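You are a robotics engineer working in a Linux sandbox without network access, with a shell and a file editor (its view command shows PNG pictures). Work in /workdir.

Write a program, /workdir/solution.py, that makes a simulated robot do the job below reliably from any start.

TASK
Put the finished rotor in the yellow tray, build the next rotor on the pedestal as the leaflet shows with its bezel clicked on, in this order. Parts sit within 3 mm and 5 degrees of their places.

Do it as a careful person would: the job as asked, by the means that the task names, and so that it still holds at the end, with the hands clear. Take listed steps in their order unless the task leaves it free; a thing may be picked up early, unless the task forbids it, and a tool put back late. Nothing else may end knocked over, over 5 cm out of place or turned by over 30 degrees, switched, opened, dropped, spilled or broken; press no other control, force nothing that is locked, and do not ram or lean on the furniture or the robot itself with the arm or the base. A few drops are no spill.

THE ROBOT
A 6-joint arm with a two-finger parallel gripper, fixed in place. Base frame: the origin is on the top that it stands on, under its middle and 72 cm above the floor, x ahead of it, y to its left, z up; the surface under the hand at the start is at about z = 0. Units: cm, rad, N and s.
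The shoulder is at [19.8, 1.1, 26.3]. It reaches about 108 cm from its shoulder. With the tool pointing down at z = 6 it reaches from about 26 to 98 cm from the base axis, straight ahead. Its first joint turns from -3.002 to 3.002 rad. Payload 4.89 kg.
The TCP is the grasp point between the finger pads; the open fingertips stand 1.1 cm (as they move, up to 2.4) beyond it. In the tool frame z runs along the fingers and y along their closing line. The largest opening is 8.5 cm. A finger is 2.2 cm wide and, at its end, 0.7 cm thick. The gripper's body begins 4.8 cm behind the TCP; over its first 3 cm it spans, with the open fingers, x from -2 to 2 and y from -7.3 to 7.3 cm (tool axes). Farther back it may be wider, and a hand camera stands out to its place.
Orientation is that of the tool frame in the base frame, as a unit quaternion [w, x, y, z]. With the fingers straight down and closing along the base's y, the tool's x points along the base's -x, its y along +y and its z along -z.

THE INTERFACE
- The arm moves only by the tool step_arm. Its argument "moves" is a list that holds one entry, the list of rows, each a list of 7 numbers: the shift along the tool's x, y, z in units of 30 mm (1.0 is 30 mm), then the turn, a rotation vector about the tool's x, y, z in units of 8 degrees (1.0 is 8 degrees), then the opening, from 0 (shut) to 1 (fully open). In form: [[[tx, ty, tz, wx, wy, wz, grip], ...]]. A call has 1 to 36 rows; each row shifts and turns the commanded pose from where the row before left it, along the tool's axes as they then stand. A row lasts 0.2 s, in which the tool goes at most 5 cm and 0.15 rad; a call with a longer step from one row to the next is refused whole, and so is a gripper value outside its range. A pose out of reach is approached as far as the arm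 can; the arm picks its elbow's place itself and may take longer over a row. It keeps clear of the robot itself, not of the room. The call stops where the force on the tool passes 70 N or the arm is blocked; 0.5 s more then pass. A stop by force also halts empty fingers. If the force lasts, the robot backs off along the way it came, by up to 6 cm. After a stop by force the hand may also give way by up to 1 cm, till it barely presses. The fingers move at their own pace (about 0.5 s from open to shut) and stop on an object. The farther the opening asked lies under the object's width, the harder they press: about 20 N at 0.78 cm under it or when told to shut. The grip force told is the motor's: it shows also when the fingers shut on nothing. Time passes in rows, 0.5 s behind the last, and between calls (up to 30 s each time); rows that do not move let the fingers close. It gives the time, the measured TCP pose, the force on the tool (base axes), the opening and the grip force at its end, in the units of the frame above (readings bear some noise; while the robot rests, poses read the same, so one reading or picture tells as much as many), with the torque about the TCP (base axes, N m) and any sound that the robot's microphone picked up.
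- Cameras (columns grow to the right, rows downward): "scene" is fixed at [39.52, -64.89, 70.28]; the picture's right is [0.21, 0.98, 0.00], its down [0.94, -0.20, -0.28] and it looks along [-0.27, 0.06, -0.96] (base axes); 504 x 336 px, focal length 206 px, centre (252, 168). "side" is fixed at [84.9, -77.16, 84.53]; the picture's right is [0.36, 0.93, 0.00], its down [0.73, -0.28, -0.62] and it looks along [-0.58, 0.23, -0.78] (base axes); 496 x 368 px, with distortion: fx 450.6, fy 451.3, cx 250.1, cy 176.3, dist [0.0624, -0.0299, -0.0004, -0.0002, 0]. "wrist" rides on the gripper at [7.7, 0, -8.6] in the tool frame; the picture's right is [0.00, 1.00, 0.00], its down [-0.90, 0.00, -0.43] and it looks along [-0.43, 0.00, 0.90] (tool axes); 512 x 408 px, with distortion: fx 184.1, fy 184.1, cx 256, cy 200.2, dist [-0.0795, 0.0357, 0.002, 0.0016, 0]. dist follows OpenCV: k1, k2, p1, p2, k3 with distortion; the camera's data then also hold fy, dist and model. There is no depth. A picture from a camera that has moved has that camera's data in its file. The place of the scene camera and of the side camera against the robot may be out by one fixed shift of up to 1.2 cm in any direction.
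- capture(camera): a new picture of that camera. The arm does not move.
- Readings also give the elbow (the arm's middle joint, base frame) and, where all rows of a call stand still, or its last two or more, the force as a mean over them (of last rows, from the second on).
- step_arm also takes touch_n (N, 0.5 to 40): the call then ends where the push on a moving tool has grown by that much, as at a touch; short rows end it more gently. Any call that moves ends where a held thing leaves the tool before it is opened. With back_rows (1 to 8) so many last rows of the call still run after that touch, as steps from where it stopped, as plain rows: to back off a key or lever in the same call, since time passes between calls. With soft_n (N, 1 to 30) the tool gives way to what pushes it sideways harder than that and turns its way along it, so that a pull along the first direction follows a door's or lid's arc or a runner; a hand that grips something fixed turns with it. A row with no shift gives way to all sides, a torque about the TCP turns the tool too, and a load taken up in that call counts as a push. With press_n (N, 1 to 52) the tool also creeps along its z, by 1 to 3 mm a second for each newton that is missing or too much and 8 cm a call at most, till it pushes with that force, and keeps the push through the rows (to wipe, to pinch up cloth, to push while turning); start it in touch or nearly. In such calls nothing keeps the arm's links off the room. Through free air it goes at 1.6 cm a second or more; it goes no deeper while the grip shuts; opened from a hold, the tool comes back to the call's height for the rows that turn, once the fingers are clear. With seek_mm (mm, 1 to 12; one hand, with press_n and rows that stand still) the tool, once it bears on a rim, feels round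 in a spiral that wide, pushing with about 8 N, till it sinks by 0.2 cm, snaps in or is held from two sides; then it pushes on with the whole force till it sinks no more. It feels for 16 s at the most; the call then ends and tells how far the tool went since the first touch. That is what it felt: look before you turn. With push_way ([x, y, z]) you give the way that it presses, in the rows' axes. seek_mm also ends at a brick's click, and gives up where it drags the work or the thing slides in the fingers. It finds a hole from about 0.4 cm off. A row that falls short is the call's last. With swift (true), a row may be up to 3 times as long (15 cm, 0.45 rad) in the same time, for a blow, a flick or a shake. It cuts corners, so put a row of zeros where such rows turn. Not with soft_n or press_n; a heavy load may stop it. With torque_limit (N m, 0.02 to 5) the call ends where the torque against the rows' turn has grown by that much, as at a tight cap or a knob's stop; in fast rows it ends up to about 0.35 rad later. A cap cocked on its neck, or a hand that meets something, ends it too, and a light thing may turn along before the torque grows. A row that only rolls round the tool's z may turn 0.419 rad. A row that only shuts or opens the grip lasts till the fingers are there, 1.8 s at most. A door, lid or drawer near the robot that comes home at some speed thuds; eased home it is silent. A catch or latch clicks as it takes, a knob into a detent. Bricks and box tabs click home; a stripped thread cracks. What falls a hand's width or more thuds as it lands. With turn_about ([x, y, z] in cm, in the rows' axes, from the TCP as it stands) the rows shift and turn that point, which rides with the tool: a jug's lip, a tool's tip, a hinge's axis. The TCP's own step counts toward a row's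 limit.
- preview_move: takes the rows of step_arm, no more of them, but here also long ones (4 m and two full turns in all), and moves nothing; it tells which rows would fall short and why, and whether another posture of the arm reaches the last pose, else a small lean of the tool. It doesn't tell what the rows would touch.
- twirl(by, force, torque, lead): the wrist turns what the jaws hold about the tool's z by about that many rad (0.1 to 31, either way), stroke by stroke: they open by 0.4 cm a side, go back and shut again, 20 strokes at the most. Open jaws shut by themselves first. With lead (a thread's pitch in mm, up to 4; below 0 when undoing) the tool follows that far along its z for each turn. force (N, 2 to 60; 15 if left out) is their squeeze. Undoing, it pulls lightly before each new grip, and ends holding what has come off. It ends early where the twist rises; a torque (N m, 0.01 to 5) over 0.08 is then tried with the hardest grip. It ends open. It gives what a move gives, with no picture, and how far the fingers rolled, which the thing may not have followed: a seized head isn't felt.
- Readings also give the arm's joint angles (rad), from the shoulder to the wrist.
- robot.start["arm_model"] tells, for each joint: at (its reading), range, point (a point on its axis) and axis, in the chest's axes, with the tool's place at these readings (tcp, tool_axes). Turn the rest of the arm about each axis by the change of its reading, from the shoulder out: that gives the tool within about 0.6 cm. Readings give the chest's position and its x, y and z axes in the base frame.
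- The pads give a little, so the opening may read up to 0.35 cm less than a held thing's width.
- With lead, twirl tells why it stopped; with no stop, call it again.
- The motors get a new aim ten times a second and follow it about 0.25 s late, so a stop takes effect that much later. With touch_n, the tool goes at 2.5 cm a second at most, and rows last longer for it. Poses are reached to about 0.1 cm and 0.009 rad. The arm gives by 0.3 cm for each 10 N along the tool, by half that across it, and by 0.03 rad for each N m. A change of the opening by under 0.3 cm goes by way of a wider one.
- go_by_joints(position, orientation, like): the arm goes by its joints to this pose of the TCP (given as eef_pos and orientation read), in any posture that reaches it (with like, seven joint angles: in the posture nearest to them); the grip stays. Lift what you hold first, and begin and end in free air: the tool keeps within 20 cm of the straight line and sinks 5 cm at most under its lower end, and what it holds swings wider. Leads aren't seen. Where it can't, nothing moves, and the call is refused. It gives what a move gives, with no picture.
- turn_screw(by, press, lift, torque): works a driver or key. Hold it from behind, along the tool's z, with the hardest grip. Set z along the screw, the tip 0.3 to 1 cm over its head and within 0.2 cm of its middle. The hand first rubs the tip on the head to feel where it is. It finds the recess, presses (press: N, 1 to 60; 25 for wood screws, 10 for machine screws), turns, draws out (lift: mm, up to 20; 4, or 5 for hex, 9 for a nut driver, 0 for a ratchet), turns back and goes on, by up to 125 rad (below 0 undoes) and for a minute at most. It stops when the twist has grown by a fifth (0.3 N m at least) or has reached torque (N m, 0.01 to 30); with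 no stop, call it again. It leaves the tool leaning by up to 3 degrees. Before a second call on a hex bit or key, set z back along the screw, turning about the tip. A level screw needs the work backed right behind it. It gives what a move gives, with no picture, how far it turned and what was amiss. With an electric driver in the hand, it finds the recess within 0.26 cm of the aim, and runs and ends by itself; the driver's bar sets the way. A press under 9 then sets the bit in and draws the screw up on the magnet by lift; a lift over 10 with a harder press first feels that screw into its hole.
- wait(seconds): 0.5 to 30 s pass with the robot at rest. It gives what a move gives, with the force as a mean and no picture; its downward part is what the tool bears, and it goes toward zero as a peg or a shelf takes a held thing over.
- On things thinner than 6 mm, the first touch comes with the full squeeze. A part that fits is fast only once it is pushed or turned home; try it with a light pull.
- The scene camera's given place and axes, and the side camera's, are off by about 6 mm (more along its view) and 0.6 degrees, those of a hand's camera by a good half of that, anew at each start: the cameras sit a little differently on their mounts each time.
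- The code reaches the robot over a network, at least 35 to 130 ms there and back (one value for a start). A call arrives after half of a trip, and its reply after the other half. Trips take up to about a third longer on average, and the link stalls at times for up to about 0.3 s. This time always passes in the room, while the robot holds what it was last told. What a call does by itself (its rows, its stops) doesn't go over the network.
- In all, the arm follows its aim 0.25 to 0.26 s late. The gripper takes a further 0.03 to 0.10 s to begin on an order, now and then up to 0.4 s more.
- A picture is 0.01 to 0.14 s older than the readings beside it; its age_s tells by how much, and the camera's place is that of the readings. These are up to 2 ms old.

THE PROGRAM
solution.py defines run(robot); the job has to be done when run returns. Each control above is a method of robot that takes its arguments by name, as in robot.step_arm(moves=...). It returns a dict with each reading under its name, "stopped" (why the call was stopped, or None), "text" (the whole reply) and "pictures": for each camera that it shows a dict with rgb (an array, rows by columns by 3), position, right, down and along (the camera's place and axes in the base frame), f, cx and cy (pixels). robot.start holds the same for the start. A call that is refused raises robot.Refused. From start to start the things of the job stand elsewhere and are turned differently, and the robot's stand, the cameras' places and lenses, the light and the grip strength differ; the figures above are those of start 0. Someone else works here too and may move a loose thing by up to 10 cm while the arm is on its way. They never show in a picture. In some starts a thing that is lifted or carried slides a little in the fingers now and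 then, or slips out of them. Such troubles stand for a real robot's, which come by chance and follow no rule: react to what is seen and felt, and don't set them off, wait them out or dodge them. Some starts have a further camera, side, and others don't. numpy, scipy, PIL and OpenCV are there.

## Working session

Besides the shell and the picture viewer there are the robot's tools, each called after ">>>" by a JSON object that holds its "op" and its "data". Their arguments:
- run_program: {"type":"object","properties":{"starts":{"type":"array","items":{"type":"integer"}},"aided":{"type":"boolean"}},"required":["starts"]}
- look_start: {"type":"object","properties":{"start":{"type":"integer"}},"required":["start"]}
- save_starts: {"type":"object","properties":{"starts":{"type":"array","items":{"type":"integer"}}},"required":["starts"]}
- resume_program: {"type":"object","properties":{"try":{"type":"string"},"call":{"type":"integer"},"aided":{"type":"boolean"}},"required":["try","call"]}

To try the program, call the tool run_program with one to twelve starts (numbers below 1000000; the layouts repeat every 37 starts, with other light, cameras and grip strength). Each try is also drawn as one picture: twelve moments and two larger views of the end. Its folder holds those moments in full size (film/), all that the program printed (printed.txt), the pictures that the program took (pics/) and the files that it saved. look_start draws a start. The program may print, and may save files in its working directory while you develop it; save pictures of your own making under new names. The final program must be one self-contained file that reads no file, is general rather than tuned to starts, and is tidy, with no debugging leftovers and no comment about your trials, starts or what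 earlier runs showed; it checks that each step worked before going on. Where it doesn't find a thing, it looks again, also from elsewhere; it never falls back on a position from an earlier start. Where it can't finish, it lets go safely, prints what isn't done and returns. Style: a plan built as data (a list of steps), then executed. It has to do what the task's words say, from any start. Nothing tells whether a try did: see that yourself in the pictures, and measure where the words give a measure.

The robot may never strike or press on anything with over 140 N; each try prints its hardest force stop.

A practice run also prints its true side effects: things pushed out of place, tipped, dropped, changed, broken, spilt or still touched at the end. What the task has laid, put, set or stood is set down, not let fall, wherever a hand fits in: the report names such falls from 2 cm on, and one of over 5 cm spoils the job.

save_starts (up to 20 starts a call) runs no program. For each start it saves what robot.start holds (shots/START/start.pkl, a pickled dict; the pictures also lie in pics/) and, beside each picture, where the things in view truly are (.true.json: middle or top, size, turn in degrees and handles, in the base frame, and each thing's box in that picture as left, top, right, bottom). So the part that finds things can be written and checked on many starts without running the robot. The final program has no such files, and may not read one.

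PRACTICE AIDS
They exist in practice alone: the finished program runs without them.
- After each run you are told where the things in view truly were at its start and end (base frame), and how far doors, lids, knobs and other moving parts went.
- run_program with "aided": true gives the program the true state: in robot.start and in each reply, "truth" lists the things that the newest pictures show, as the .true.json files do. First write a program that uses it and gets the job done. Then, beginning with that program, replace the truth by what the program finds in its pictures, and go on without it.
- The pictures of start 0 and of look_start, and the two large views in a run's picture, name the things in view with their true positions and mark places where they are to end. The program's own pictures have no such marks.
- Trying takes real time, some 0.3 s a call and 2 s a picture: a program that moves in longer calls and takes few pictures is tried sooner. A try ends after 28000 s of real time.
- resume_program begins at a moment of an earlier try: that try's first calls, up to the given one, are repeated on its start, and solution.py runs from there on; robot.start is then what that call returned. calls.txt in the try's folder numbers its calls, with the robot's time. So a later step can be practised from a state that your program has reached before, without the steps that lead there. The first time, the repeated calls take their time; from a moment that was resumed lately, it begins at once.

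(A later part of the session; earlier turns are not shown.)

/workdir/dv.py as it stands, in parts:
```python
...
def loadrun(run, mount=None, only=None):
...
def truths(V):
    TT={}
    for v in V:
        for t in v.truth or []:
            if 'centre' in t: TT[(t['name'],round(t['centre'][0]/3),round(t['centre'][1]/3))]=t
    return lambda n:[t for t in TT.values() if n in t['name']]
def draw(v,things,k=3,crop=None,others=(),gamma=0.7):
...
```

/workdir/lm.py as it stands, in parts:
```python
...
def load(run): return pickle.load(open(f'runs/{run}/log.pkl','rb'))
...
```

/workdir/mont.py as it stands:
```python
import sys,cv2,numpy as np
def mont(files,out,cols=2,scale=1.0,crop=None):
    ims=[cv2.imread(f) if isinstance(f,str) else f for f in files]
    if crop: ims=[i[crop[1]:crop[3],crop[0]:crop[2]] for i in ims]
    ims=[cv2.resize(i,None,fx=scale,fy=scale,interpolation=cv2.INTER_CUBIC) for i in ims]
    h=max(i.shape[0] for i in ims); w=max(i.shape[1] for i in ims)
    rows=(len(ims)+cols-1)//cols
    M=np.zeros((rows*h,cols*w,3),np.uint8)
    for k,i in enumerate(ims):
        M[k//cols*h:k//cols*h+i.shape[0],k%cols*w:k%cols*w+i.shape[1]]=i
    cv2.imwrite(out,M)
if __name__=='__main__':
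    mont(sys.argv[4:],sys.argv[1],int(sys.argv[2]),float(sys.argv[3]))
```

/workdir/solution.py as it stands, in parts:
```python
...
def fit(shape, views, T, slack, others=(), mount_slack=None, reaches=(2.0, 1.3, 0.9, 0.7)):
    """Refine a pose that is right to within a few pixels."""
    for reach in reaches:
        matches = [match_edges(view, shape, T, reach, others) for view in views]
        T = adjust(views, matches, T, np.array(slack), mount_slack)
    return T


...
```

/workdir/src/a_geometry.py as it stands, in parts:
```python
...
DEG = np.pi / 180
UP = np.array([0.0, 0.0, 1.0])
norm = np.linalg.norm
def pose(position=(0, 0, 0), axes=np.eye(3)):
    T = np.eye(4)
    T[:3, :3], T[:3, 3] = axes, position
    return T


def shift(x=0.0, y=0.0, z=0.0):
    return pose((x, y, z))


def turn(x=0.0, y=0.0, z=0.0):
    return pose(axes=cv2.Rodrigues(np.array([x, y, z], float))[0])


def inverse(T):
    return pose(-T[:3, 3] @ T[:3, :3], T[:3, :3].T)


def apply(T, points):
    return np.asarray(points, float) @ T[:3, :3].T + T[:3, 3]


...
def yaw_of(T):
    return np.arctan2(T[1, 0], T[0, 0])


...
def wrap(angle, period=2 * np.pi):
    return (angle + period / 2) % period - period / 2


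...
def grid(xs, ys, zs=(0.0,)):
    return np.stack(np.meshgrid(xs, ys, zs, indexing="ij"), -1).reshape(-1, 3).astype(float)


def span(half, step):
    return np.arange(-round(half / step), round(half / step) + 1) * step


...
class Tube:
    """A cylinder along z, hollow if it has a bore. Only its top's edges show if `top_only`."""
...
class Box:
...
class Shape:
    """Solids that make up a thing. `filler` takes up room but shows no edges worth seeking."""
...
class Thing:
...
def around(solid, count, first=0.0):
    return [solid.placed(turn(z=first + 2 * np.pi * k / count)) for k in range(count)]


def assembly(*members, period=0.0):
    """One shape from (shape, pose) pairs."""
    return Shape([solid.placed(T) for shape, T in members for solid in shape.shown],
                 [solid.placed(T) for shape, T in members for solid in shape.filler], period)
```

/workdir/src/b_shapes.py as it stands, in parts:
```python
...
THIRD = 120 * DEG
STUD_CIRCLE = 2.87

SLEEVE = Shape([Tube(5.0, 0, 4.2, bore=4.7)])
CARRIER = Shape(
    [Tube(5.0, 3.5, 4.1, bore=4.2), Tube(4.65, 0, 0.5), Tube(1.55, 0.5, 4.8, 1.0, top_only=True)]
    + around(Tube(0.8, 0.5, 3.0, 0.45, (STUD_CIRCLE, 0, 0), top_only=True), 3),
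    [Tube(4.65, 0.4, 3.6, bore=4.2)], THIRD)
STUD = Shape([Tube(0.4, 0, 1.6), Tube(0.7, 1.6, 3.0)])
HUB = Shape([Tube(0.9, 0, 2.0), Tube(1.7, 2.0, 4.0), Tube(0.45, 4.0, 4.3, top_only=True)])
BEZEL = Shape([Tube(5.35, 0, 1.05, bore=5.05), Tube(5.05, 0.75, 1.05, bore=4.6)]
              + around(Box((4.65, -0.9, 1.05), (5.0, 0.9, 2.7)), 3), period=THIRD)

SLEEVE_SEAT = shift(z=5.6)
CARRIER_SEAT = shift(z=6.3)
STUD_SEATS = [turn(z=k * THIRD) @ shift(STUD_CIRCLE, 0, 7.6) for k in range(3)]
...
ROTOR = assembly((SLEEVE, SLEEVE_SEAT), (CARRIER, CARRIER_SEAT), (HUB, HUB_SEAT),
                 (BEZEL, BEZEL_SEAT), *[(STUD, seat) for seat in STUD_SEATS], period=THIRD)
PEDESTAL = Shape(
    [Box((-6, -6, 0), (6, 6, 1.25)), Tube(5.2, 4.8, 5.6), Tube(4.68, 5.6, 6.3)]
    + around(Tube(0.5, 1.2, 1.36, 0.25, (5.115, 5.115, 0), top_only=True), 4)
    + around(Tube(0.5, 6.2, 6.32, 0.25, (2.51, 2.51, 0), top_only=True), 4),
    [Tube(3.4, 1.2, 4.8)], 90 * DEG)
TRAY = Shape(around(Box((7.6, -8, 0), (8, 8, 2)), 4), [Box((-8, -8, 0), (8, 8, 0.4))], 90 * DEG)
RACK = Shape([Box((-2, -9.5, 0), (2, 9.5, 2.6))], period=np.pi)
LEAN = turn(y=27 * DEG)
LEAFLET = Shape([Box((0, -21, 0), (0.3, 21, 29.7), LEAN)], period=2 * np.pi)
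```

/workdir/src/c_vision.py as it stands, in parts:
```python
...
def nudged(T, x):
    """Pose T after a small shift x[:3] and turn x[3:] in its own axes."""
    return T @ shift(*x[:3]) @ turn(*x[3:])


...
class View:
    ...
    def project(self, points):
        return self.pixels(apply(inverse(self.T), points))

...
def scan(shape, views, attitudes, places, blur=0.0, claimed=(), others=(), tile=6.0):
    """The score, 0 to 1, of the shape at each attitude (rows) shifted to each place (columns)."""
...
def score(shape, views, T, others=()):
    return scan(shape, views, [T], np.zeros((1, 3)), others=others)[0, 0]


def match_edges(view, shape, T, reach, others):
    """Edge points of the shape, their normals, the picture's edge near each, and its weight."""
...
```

View /workdir/tmp/m.png

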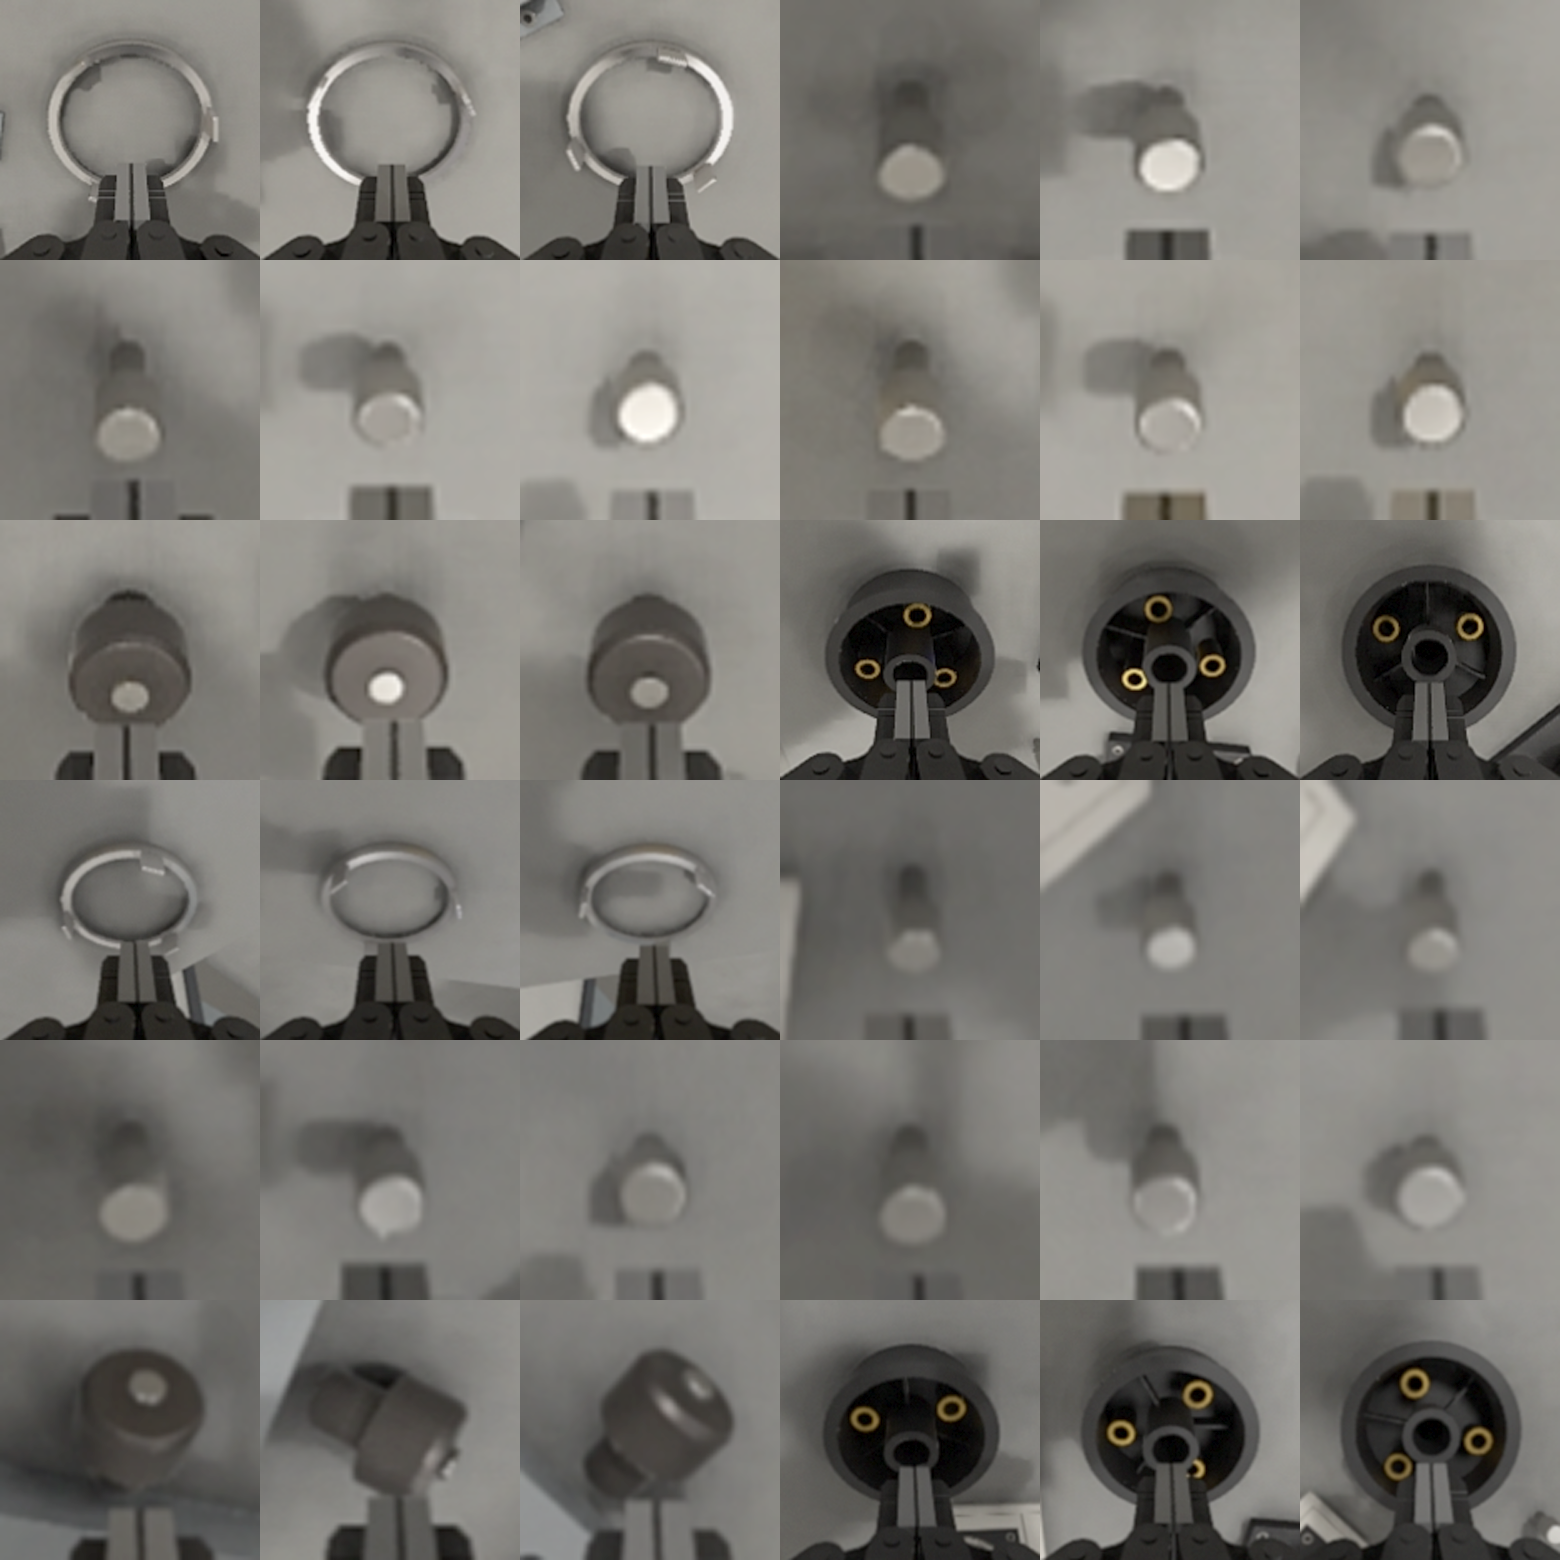

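```bash
cd /workdir; cat > t6.py <<'E'
from dv import *
cal=pickle.load(open('tmp/cal.pkl','rb'))
LEVEL=(1,1,0.001,0.0001,0.0001,0.1)
SH=dict(stud=STUD,hub=HUB,bezel=BEZEL,carrier=CARRIER,sleeve=SLEEVE)
from collections import defaultdict
acc=defaultdict(list)
def gather(name,shape,vs,T):
    for v in vs:
        P,n,px,w=match_edges(v,shape,T,1.2,[])
        if not len(w): continue
        p0=v.project(apply(T,P)); res=((px-p0)*n).sum(1)
        # class: nearest solid rim
        for s_i,s in enumerate(shape.shown):
            if isinstance(s,Tube):
                q=P-s.at; r=np.hypot(q[:,0],q[:,1]); rad=np.c_[q[:,:2]/(r[:,None]+1e-9),0*r]
                dr=((v.project(apply(T,P+0.01*rad))-p0)*n).sum(1)*100; dz=((v.project(apply(T,P+0.01*UP))-p0)*n).sum(1)*100
                for R in (s.radius,s.bore):
                    if not R: continue
                    on=abs(r-R)<1e-6
                    for z in (s.low,s.high):
                        k=on&(abs(q[:,2]-z)<1e-6)
                        if k.any(): acc[(name,R,z)].append(np.c_[res,dr,dz,w][k])
                    k=on&(q[:,2]>s.low+1e-6)&(q[:,2]<s.high-1e-6)
                    if k.any(): acc[(name,R,-1)].append(np.c_[res,dr,dz,w][k])
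errs=defaultdict(list)
for run,(m,B) in cal.items():
    V=loadrun(run,m.copy(),lambda e:e['tag'] in SH or e['tag']=='ped'); g=truths(V)
    ped=[v for v in V if v.tag=='ped']; V=[v for v in V if v.tag!='ped']
    gather('st',assembly((PEDESTAL,pose()),(ROTOR,pose())),ped,B)
    for k in range(0,len(V),3):
        vs=V[k:k+3]; v=vs[-1]; ax=v.T[:3,2]
        t=min(g(v.tag),key=lambda t:norm(np.cross(ax,t['centre']-v.T[:3,3])))
        if t['tilt'] or t['foot_top_z'][0]>0.2: continue
        T0=shift(*t['centre'][:2])@turn(z=(t['yaw']+(90 if v.tag=='carrier' else 0))*DEG)
        T=fit(SH[v.tag],vs,T0,LEVEL); gather(v.tag,SH[v.tag],vs,T)
        errs[v.tag].append([*(T-T0)[:2,3],wrap(yaw_of(T)-yaw_of(T0))/DEG,score(SH[v.tag],vs,T)])
for n,e in errs.items(): e=np.array(e); print(n,len(e),'mean',e.mean(0),'sd',e.std(0),'max',abs(e).max(0),'min score',e[:,3].min())
for key in sorted(acc):
    A=np.vstack(acc[key]); w=A[:,3]
    for it in range(6):
        x=np.linalg.lstsq(np.vstack([A[:,1:3]*np.sqrt(w)[:,None],np.eye(2)*0.5]),np.r_[A[:,0]*np.sqrt(w),0,0],rcond=None)[0]
        r=A[:,0]-A[:,1:3]@x; w=A[:,3]/(1+(r/0.5)**2)
    print(key,len(A),'meanw %.2f'%A[:,3].mean(),'dr,dz',x,'rms %.2f'%np.sqrt((w*r*r).sum()/w.sum()))
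E
python t6.py
```

```text
bezel 12 mean [-0.047  0.037 -0.116  0.584] sd [0.026 0.062 0.691 0.045] max [0.096 0.143 1.407 0.662] min score 0.5120432408907637
stud 33 mean [ 0.018  0.005 -1.244  0.502] sd [0.057 0.051 9.862 0.047] max [ 0.123  0.114 24.955  0.574] min score 0.3847020516091415
hub 9 mean [ -0.025  -0.021 -20.414   0.693] sd [ 0.057  0.058 32.671  0.083] max [ 0.107  0.096 56.187  0.777] min score 0.5190661135483834
carrier 12 mean [-0.012  0.008  0.049  0.727] sd [0.06  0.06  0.372 0.049] max [0.116 0.121 0.759 0.765] min score 0.5931516544684584
sleeve 12 mean [-0.013  0.022  0.032  0.757] sd [0.058 0.057 0.044 0.031] max [0.118 0.119 0.126 0.804] min score 0.6883557048461778
('bezel', 4.6, 0.75) 2571 meanw 0.82 dr,dz [-0.006  0.051] rms 0.40
('bezel', 4.6, 1.05) 3390 meanw 0.76 dr,dz [-0.025 -0.061] rms 0.37
('bezel', 5.05, -1) 1117 meanw 0.46 dr,dz [0.117 0.334] rms 0.47
('bezel', 5.05, 0) 1251 meanw 0.60 dr,dz [ 0.106 -0.069] rms 0.55
('bezel', 5.05, 0.75) 973 meanw 0.47 dr,dz [0.118 0.337] rms 0.46
('bezel', 5.05, 1.05) 14324 meanw 0.46 dr,dz [0.128 0.035] rms 0.42
('bezel', 5.35, -1) 294 meanw 0.44 dr,dz [-0.121  0.   ] rms 0.41
('bezel', 5.35, 0) 1958 meanw 0.59 dr,dz [-0.007 -0.01 ] rms 0.42
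('bezel', 5.35, 1.05) 3961 meanw 0.57 dr,dz [-0.089 -0.016] rms 0.43
('carrier', 0.45, 3.0) 1036 meanw 0.86 dr,dz [-0.009 -0.032] rms 0.32
('carrier', 0.8, 3.0) 1845 meanw 0.89 dr,dz [ 0.    -0.018] rms 0.30
('carrier', 1.0, 4.8) 784 meanw 0.91 dr,dz [-0.003  0.03 ] rms 0.27
('carrier', 1.55, 4.8) 1076 meanw 0.82 dr,dz [-0.027  0.05 ] rms 0.26
('carrier', 4.2, 3.5) 2477 meanw 0.53 dr,dz [-0.027  0.53 ] rms 0.29
('carrier', 4.2, 4.1) 3571 meanw 0.85 dr,dz [-0.024 -0.052] rms 0.23
('carrier', 4.65, -1) 52 meanw 0.63 dr,dz [-0.039  0.   ] rms 0.38
('carrier', 4.65, 0) 1246 meanw 0.56 dr,dz [-0.007  0.352] rms 0.31
('carrier', 4.65, 0.5) 1194 meanw 0.74 dr,dz [-0.006 -0.124] rms 0.25
('carrier', 5.0, -1) 108 meanw 0.87 dr,dz [0.002 0.   ] rms 0.25
('carrier', 5.0, 3.5) 1454 meanw 0.52 dr,dz [0.004 0.09 ] rms 0.38
('carrier', 5.0, 4.1) 4374 meanw 0.80 dr,dz [ 0.01  -0.059] rms 0.22
('hub', 0.45, 4.3) 332 meanw 0.87 dr,dz [0.01  0.008] rms 0.27
('hub', 0.9, 0) 157 meanw 0.72 dr,dz [0.018 0.201] rms 0.30
('hub', 1.7, -1) 472 meanw 0.78 dr,dz [-0.036  0.   ] rms 0.32
('hub', 1.7, 2.0) 652 meanw 0.67 dr,dz [-0.063 -0.029] rms 0.32
('hub', 1.7, 4.0) 953 meanw 0.66 dr,dz [-0.022 -0.171] rms 0.36
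('sleeve', 4.7, 0) 2836 meanw 0.69 dr,dz [0.    0.101] rms 0.29
('sleeve', 4.7, 4.2) 4197 meanw 0.92 dr,dz [ 0.001 -0.018] rms 0.27
('sleeve', 5.0, -1) 952 meanw 0.64 dr,dz [-0.015  0.   ] rms 0.39
('sleeve', 5.0, 0) 1331 meanw 0.57 dr,dz [-0.021 -0.037] rms 0.41
('sleeve', 5.0, 4.2) 4489 meanw 0.86 dr,dz [0.024 0.042] rms 0.26
('st', 0.25, 1.36) 1080 meanw 0.55 dr,dz [-0.077  0.001] rms 0.41
('st', 0.45, 4.3) 114 meanw 0.88 dr,dz [ 0.009 -0.017] rms 0.29
('st', 0.5, 1.36) 1345 meanw 0.87 dr,dz [-0.015 -0.051] rms 0.23
('st', 0.7, -1) 905 meanw 0.69 dr,dz [0.004 0.   ] rms 0.44
('st', 0.7, 3.0) 1669 meanw 0.81 dr,dz [-0.022  0.003] rms 0.36
('st', 0.8, 3.0) 1122 meanw 0.56 dr,dz [-0.011  0.014] rms 0.44
('st', 1.7, -1) 188 meanw 0.56 dr,dz [ 0.034 -0.   ] rms 0.39
('st', 1.7, 2.0) 566 meanw 0.55 dr,dz [0.037 0.068] rms 0.36
('st', 1.7, 4.0) 311 meanw 0.64 dr,dz [-0.002 -0.057] rms 0.39
('st', 4.2, 3.5) 2452 meanw 0.52 dr,dz [-0.025  0.461] rms 0.36
('st', 4.2, 4.1) 3757 meanw 0.77 dr,dz [-0.016 -0.083] rms 0.28
('st', 4.6, 0.75) 2836 meanw 0.69 dr,dz [0.02  0.193] rms 0.35
('st', 4.6, 1.05) 4078 meanw 0.86 dr,dz [ 0.003 -0.034] rms 0.31
('st', 5.0, -1) 632 meanw 0.65 dr,dz [-0.007  0.   ] rms 0.32
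('st', 5.0, 0) 2004 meanw 0.93 dr,dz [0.002 0.015] rms 0.24
('st', 5.0, 3.5) 226 meanw 0.33 dr,dz [0.095 0.742] rms 0.56
('st', 5.0, 4.1) 147 meanw 0.32 dr,dz [ 0.104 -0.106] rms 0.28
('st', 5.0, 4.2) 226 meanw 0.33 dr,dz [0.095 0.742] rms 0.56
('st', 5.05, -1) 946 meanw 0.23 dr,dz [0.128 0.512] rms 0.49
('st', 5.05, 0) 111 meanw 0.28 dr,dz [0.026 0.309] rms 0.78
('st', 5.05, 0.75) 802 meanw 0.23 dr,dz [0.128 0.51 ] rms 0.49
('st', 5.05, 1.05) 17416 meanw 0.36 dr,dz [ 0.151 -0.038] rms 0.31
('st', 5.2, -1) 216 meanw 0.53 dr,dz [0.067 0.   ] rms 0.42
('st', 5.2, 4.8) 2057 meanw 0.69 dr,dz [0.059 0.227] rms 0.31
('st', 5.2, 5.6) 2341 meanw 0.50 dr,dz [0.004 0.361] rms 0.53
('st', 5.35, -1) 288 meanw 0.61 dr,dz [-0.013  0.   ] rms 0.40
('st', 5.35, 0) 2099 meanw 0.63 dr,dz [ 0.003 -0.003] rms 0.29
('st', 5.35, 1.05) 4901 meanw 0.51 dr,dz [-0.1   -0.042] rms 0.39
('stud', 0.4, -1) 484 meanw 0.65 dr,dz [-0.004  0.   ] rms 0.28
('stud', 0.4, 0) 650 meanw 0.63 dr,dz [-0.013  0.135] rms 0.27
('stud', 0.7, -1) 1180 meanw 0.55 dr,dz [-0.002  0.   ] rms 0.41
('stud', 0.7, 1.6) 1156 meanw 0.51 dr,dz [0.004 0.073] rms 0.27
('stud', 0.7, 3.0) 1963 meanw 0.65 dr,dz [-0.06  -0.064] rms 0.37
```

```bash
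cd /workdir; python - <<'E'
import re
s=open('src/b_shapes.py').read()
a=s.index('SLEEVE = Shape'); b=s.index('SLEEVE_SEAT =')
s=s[:a]+'''SLEEVE = Shape([Tube(5.0, 0, 4.2, bore=4.7)])
CARRIER = Shape(
    [Tube(5.0, 3.55, 4.05, 4.2), Tube(4.65, 0.3, 0.42), Tube(1.53, 0.4, 4.82, 1.0, top_only=True)]
    + around(Tube(0.8, 0.4, 2.98, 0.45, (STUD_CIRCLE, 0, 0), top_only=True), 3),
    [Tube(4.65, 0.35, 3.7, bore=4.13), Tube(4.4, 0, 0.3)], THIRD)
STUD = Shape([Tube(0.4, 0.08, 1.6), Tube(0.68, 1.62, 2.95)], [Tube(0.3, 0, 3.0)])
HUB = Shape([Tube(0.9, 0.15, 2.0), Tube(1.67, 2.0, 3.88), Tube(0.45, 4.0, 4.3, top_only=True)],
            [Tube(0.75, 0, 2.0), Tube(1.4, 2.0, 4.0)])
BEZEL = Shape([Tube(5.35, 0, 0.86, bore=5.1), Tube(5.23, 0.8, 1.0, bore=4.59)]
              + around(Box((4.65, -0.9, 1.0), (5.0, 0.9, 2.7)), 3), period=THIRD)

'''+s[b:]
open('src/b_shapes.py','w').write(s)
E
python t6.py | head -5
cat > t7.py <<'E'
from dv import *
cal=pickle.load(open('tmp/cal.pkl','rb'))
LEVEL=(1,1,0.001,0.0001,0.0001,0.1)
ims=[]
for run,(m,B) in cal.items():
    V=loadrun(run,m.copy(),lambda e:e['tag'] in('survey','first','rotor')); g=truths(V); tg=lambda *t:[v for v in V if v.tag in t]
    t0=time.time(); vs=tg('first','rotor'); oth=[Thing(PEDESTAL,B),Thing(ROTOR,B)]
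    A=[B@turn(z=a) for a in span(8,2)*DEG]; P=grid(22+span(6,0.5),span(16,0.5))@B[:3,:3].T
    S=scan(LEAFLET,vs,A,P,blur=1.0,others=oth,tile=40); r,c=np.unravel_index(S.argmax(),S.shape); L=fit(LEAFLET,vs,shift(*P[c])@A[r],LEVEL,oth)
    lf=min(g('leaflet'),key=lambda t:norm(t['centre'][:2]-apply(B,(31,2,0))[:2])); Lt=shift(*lf['centre'][:2])@turn(z=(lf['yaw']+90)*DEG)@shift(-9.65)
    print(run,'leaf %.2f/%.2f'%(S.max(),S[:,norm(P-P[c],axis=1)>2].max()),(inverse(Lt)@L)[:2,3],round(yaw_of(inverse(Lt)@L)/DEG,1),(inverse(B)@L)[:2,3],end=' ')
    P=grid(span(24,0.5),span(36,0.5))@B[:3,:3].T; vs=tg('survey')
    S=scan(RACK,vs,[B],P,blur=1.0,others=oth,claimed=[Thing(LEAFLET,L)],tile=12)[0]; R=fit(RACK,vs,shift(*P[S.argmax()])@B,(1,1,1,0.0001,0.0001,0.1),oth)
    print('rack %.2f/%.2f'%(S.max(),S[norm(P-P[S.argmax()],axis=1)>3].max()),(inverse(B)@R)[:3,3],round(time.time()-t0,1))
    if len(ims)<6: ims+= [draw(V[1],[(LEAFLET,L),(RACK,R)],1.5),draw(vs[5],[(LEAFLET,L),(RACK,R)],1.5)]
mont(ims,'tmp/m.png',2)
E
python t7.py
```

```text
bezel 12 mean [-0.017  0.023 -0.072  0.637] sd [0.05  0.046 0.768 0.035] max [0.092 0.114 1.643 0.699] min score 0.578366993888153
stud 33 mean [ 0.012  0.006 -0.024  0.518] sd [0.056 0.049 0.295 0.049] max [0.122 0.098 0.704 0.596] min score 0.3781861395706699
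hub 9 mean [-0.022 -0.018 -3.589  0.706] sd [ 0.061  0.053 17.38   0.08 ] max [ 0.103  0.097 36.548  0.771] min score 0.5269740566247084
carrier 12 mean [-0.016  0.005  0.032  0.758] sd [0.056 0.058 0.364 0.052] max [0.113 0.115 0.713 0.799] min score 0.6207117047600599
sleeve 12 mean [-0.013  0.022  0.032  0.757] sd [0.058 0.057 0.044 0.031] max [0.118 0.119 0.126 0.804] min score 0.6883557048461778
021_start29 leaf 0.56/0.46 [ 0.189 -0.265] 0.7 [21.848  2.84 ] rack 0.46/0.37 [14.029 15.613 -0.013] 1.4
021_start7 leaf 0.61/0.47 [0.055 0.02 ] -0.3 [20.029 -2.478] rack 0.53/0.39 [14.068 14.407 -0.166] 1.4
022_start0 leaf 0.56/0.44 [ 0.284 -0.117] 0.5 [22.545  3.145] rack 0.46/0.36 [14.078 15.599 -0.074] 1.4
022_start11 leaf 0.61/0.46 [ 0.094 -0.099] 0.0 [21.527  0.616] rack 0.50/0.37 [14.099 14.436 -0.276] 1.7
022_start12 leaf 0.52/0.40 [ 0.198 -0.183] 0.4 [21.966  3.921] rack 0.48/0.41 [14.082 15.551 -0.149] 1.6
022_start18 leaf 0.58/0.46 [ 0.148 -0.063] 0.4 [22.189  1.394] rack 0.50/0.39 [14.082 15.607 -0.047] 1.4
022_start20 leaf 0.59/0.47 [ 0.318 -0.024] -0.1 [22.178 -4.556] rack 0.50/0.38 [14.176 15.908 -0.229] 1.4
022_start26 leaf 0.52/0.42 [ 0.292 -0.149] 0.6 [22.427  0.161] rack 0.50/0.38 [14.029 15.656 -0.043] 1.5
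022_start32 leaf 0.59/0.50 [ 0.169 -0.113] 0.2 [21.615  7.207] rack 0.45/0.38 [13.985 14.449 -0.151] 1.5
022_start34 leaf 0.52/0.40 [0.024 0.079] -0.1 [20.793  7.369] rack 0.46/0.34 [14.057 14.422 -0.079] 1.5
022_start4 leaf 0.54/0.43 [ 0.272 -0.025] 0.3 [20.404  4.727] rack 0.48/0.39 [14.098 15.586 -0.082] 1.4
022_start8 leaf 0.60/0.46 [ 0.249 -0.131] 0.7 [22.941  4.314] rack 0.49/0.35 [14.069 14.415 -0.174] 1.4
```

View /workdir/tmp/m.png

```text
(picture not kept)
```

```bash
cd /workdir; python - <<'E'
s=open('src/b_shapes.py').read()
s=s.replace('''RACK = Shape([Box((-2, -9.5, 0), (2, 9.5, 2.6))], period=np.pi)
''','''RACK = Shape([Box((-2, -8.9, 0), (2, 8.9, 2.5)), Box((-2, -10.4, 0), (2, 10.4, 0.3))]
             + [Tube(radius, 2, 2.5, at=(0, y, 0), top_only=True)
                for radius, y in ((1.05, -6.85), (0.5, -2.25), (0.5, 2.3), (0.5, 6.9))], period=2 * np.pi)
''')
open('src/b_shapes.py','w').write(s)
s=open('t7.py').read()
s=s.replace("if len(ims)<6: ims+= [draw(V[1],[(LEAFLET,L),(RACK,R)],1.5),draw(vs[5],[(LEAFLET,L),(RACK,R)],1.5)]","if len(ims)<4: ims+= [draw(vs[2],[(RACK,R)],4,80)[160:480],draw(vs[5],[(RACK,R)],4,80)[160:480]]")
open('t7.py','w').write(s)
E
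python t7.py | cut -d' ' -f1,8-
```

```text
021_start29 [21.848  2.84 ] rack 0.45/0.29 [14.019 15.066  0.101] 2.1
021_start7 [20.029 -2.478] rack 0.53/0.34 [14.055 14.99  -0.073] 2.2
022_start0 [22.545  3.145] rack 0.47/0.39 [14.089 15.019  0.033] 2.6
022_start11 [21.527  0.616] rack 0.52/0.39 [14.044 15.03   0.034] 3.5
022_start12 [21.966  3.921] rack 0.48/0.31 [14.077 15.025  0.057] 2.5
022_start18 [22.189  1.394] rack 0.49/0.37 [14.062 15.001  0.046] 2.7
022_start20 [22.178 -4.556] rack 0.52/0.36 [14.076 15.005  0.013] 2.8
022_start26 [22.427  0.161] rack 0.50/0.37 [13.983 15.058  0.084] 2.4
022_start32 [21.615  7.207] rack 0.45/0.38 [13.956 15.015 -0.002] 2.3
022_start34  7.369] rack 0.46/0.32 [14.044 15.044  0.028] 2.4
022_start4 [20.404  4.727] rack 0.48/0.30 [14.056 15.013  0.055] 2.2
022_start8 [22.941  4.314] rack 0.48/0.29 [14.045 15.02   0.03 ] 2.4
```

View /workdir/tmp/m.png

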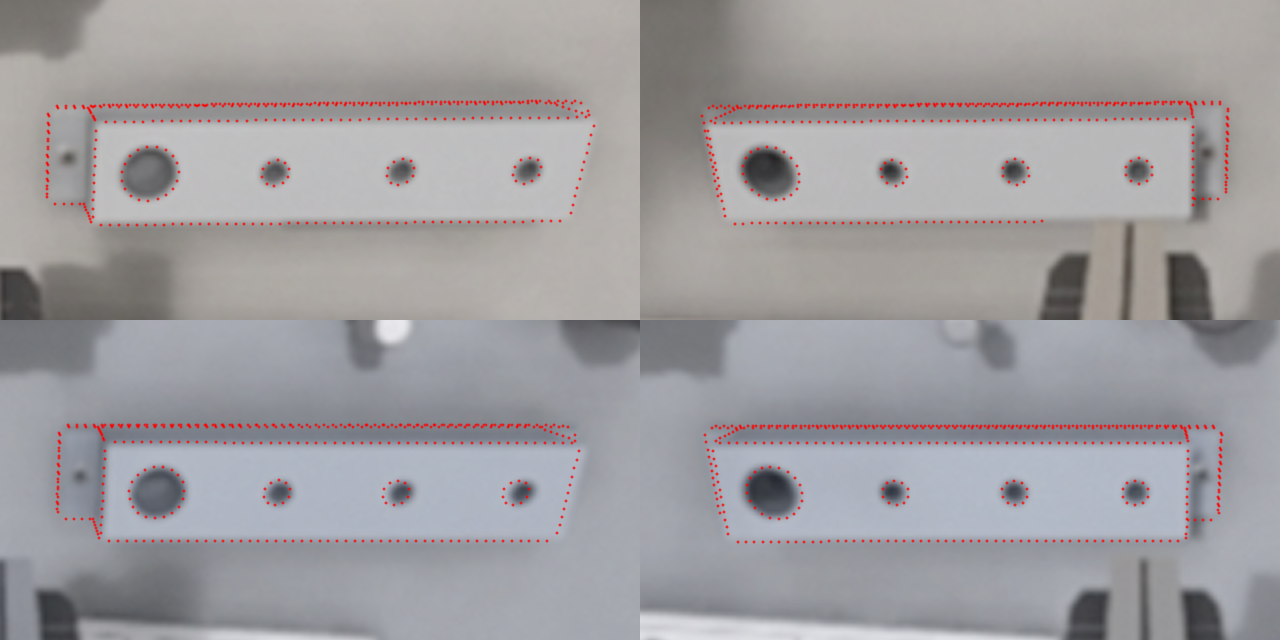

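```bash
cd /workdir; cat > t8.py <<'E'
from dv import *
cal=pickle.load(open('tmp/cal.pkl','rb'))
LEVEL=(1,1,0.001,0.0001,0.0001,0.1)
SH=dict(sleeve=SLEEVE,carrier=CARRIER,bezel=BEZEL)
STATION=assembly((PEDESTAL,pose()),(ROTOR,pose()))
for run,(m,B) in list(cal.items())[:8]:
    V=loadrun(run,m.copy()); g=truths(V); m=V[0].mount
    items=[(STATION,B),(RACK,B@shift(14,15))]+[(SH[n],shift(*g(n)[0]['centre'][:2])@turn(z=(g(n)[0]['yaw']+90*(n=='carrier'))*DEG)) for n in SH]
    M=[]
    for k,(sh,T) in enumerate(items):
        for v in V:
            if v.tag in('stud','hub'): continue
            c=apply(inverse(v.T)@T,sh.centre)
            if c[2]<5 or norm(c[:2])>1.4*c[2]: continue
            P,n,px,w=match_edges(v,sh,T,1.3,[Thing(STATION,B)] if k else [])
            if len(w): M.append((k,v,P[::3],n[::3],px[::3],w[::3]))
    def mis(x,free):
        out=[x[:6]*0.01,x[6:10]*(0.01 if free else 1e4)]
        Ts=[nudged(T,[*x[10+3*k:12+3*k],0,0,0,x[12+3*k]]) for k,(sh,T) in enumerate(items)]
        for k,v,P,n,px,w in M:
            l=apply(inverse(nudged(v.given,m+x[:6]))@Ts[k],P); u=l[:,:2]/l[:,2:]; r2=(u*u).sum(1,keepdims=True)
            u=u*(1+x[6]+x[7]*r2)*v.focal+v.centre+x[8:10]
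            out.append(((u-px)*n).sum(1)*np.sqrt(w))
        return np.concatenate(out+[x[10:]*0.01])
    for free in (0,1):
        r=least_squares(mis,np.zeros(10+3*len(items)),args=(free,),loss='soft_l1',f_scale=0.4,max_nfev=8,x_scale='jac')
        print(run,round(r.cost),r.x[:6]*[1,1,1,57,57,57],r.x[6:10]*[100,100,1,1],r.x[10:12])
E
python t8.py
```

```text
021_start29 991 [-0.004 -0.001  0.006  0.012 -0.01  -0.025] [0.001 0.    0.    0.   ] [0.004 0.005]
021_start29 990 [-0.003 -0.     0.004  0.01  -0.009 -0.025] [0.018 0.    0.02  0.025] [0.004 0.005]
021_start7 1320 [-0.002  0.     0.002 -0.    -0.002 -0.004] [ 0.001  0.001  0.    -0.   ] [-0.     0.001]
021_start7 1316 [-0.001  0.     0.002 -0.    -0.002 -0.004] [ 0.007  0.005  0.009 -0.001] [-0.     0.001]
022_start0 911 [-0.004  0.006 -0.02   0.016 -0.017 -0.039] [-0.    -0.005 -0.    -0.   ] [0.006 0.018]
022_start0 909 [-0.015  0.007 -0.019  0.053 -0.048 -0.04 ] [ 0.035 -0.06  -0.208 -0.126] [0.005 0.016]
022_start11 1132 [-0.001  0.001  0.001 -0.003 -0.003 -0.004] [ 0.001  0.     0.    -0.   ] [-0.     0.002]
022_start11 1130 [-0.001  0.001  0.001 -0.002 -0.003 -0.004] [ 0.005  0.004  0.009 -0.009] [-0.     0.001]
022_start12 892 [-0.008 -0.005 -0.012  0.012 -0.006 -0.013] [ 0.002  0.    -0.    -0.   ] [0.004 0.007]
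022_start12 892 [-0.006 -0.005 -0.012  0.012 -0.004 -0.015] [ 0.017 -0.009  0.011 -0.003] [0.004 0.008]
022_start18 1178 [-0.001  0.005 -0.013 -0.002 -0.021  0.017] [-0.005 -0.001 -0.    -0.   ] [0.001 0.008]
022_start18 1177 [ 0.001  0.005 -0.008  0.002 -0.021  0.018] [-0.061  0.005  0.006 -0.032] [0.002 0.01 ]
022_start20 886 [-0.001 -0.013 -0.018 -0.007 -0.032  0.03 ] [-0.    -0.003 -0.    -0.   ] [0.009 0.004]
022_start20 884 [-0.003 -0.018 -0.006 -0.006 -0.036  0.03 ] [-0.027 -0.035 -0.037 -0.045] [0.009 0.005]
022_start26 1102 [-0.004 -0.001 -0.003  0.002 -0.01  -0.034] [-0.001 -0.001  0.    -0.   ] [-0.001  0.008]
022_start26 1099 [-0.003 -0.001 -0.003  0.004 -0.011 -0.04 ] [-0.004 -0.012  0.006 -0.007] [-0.002  0.009]
```

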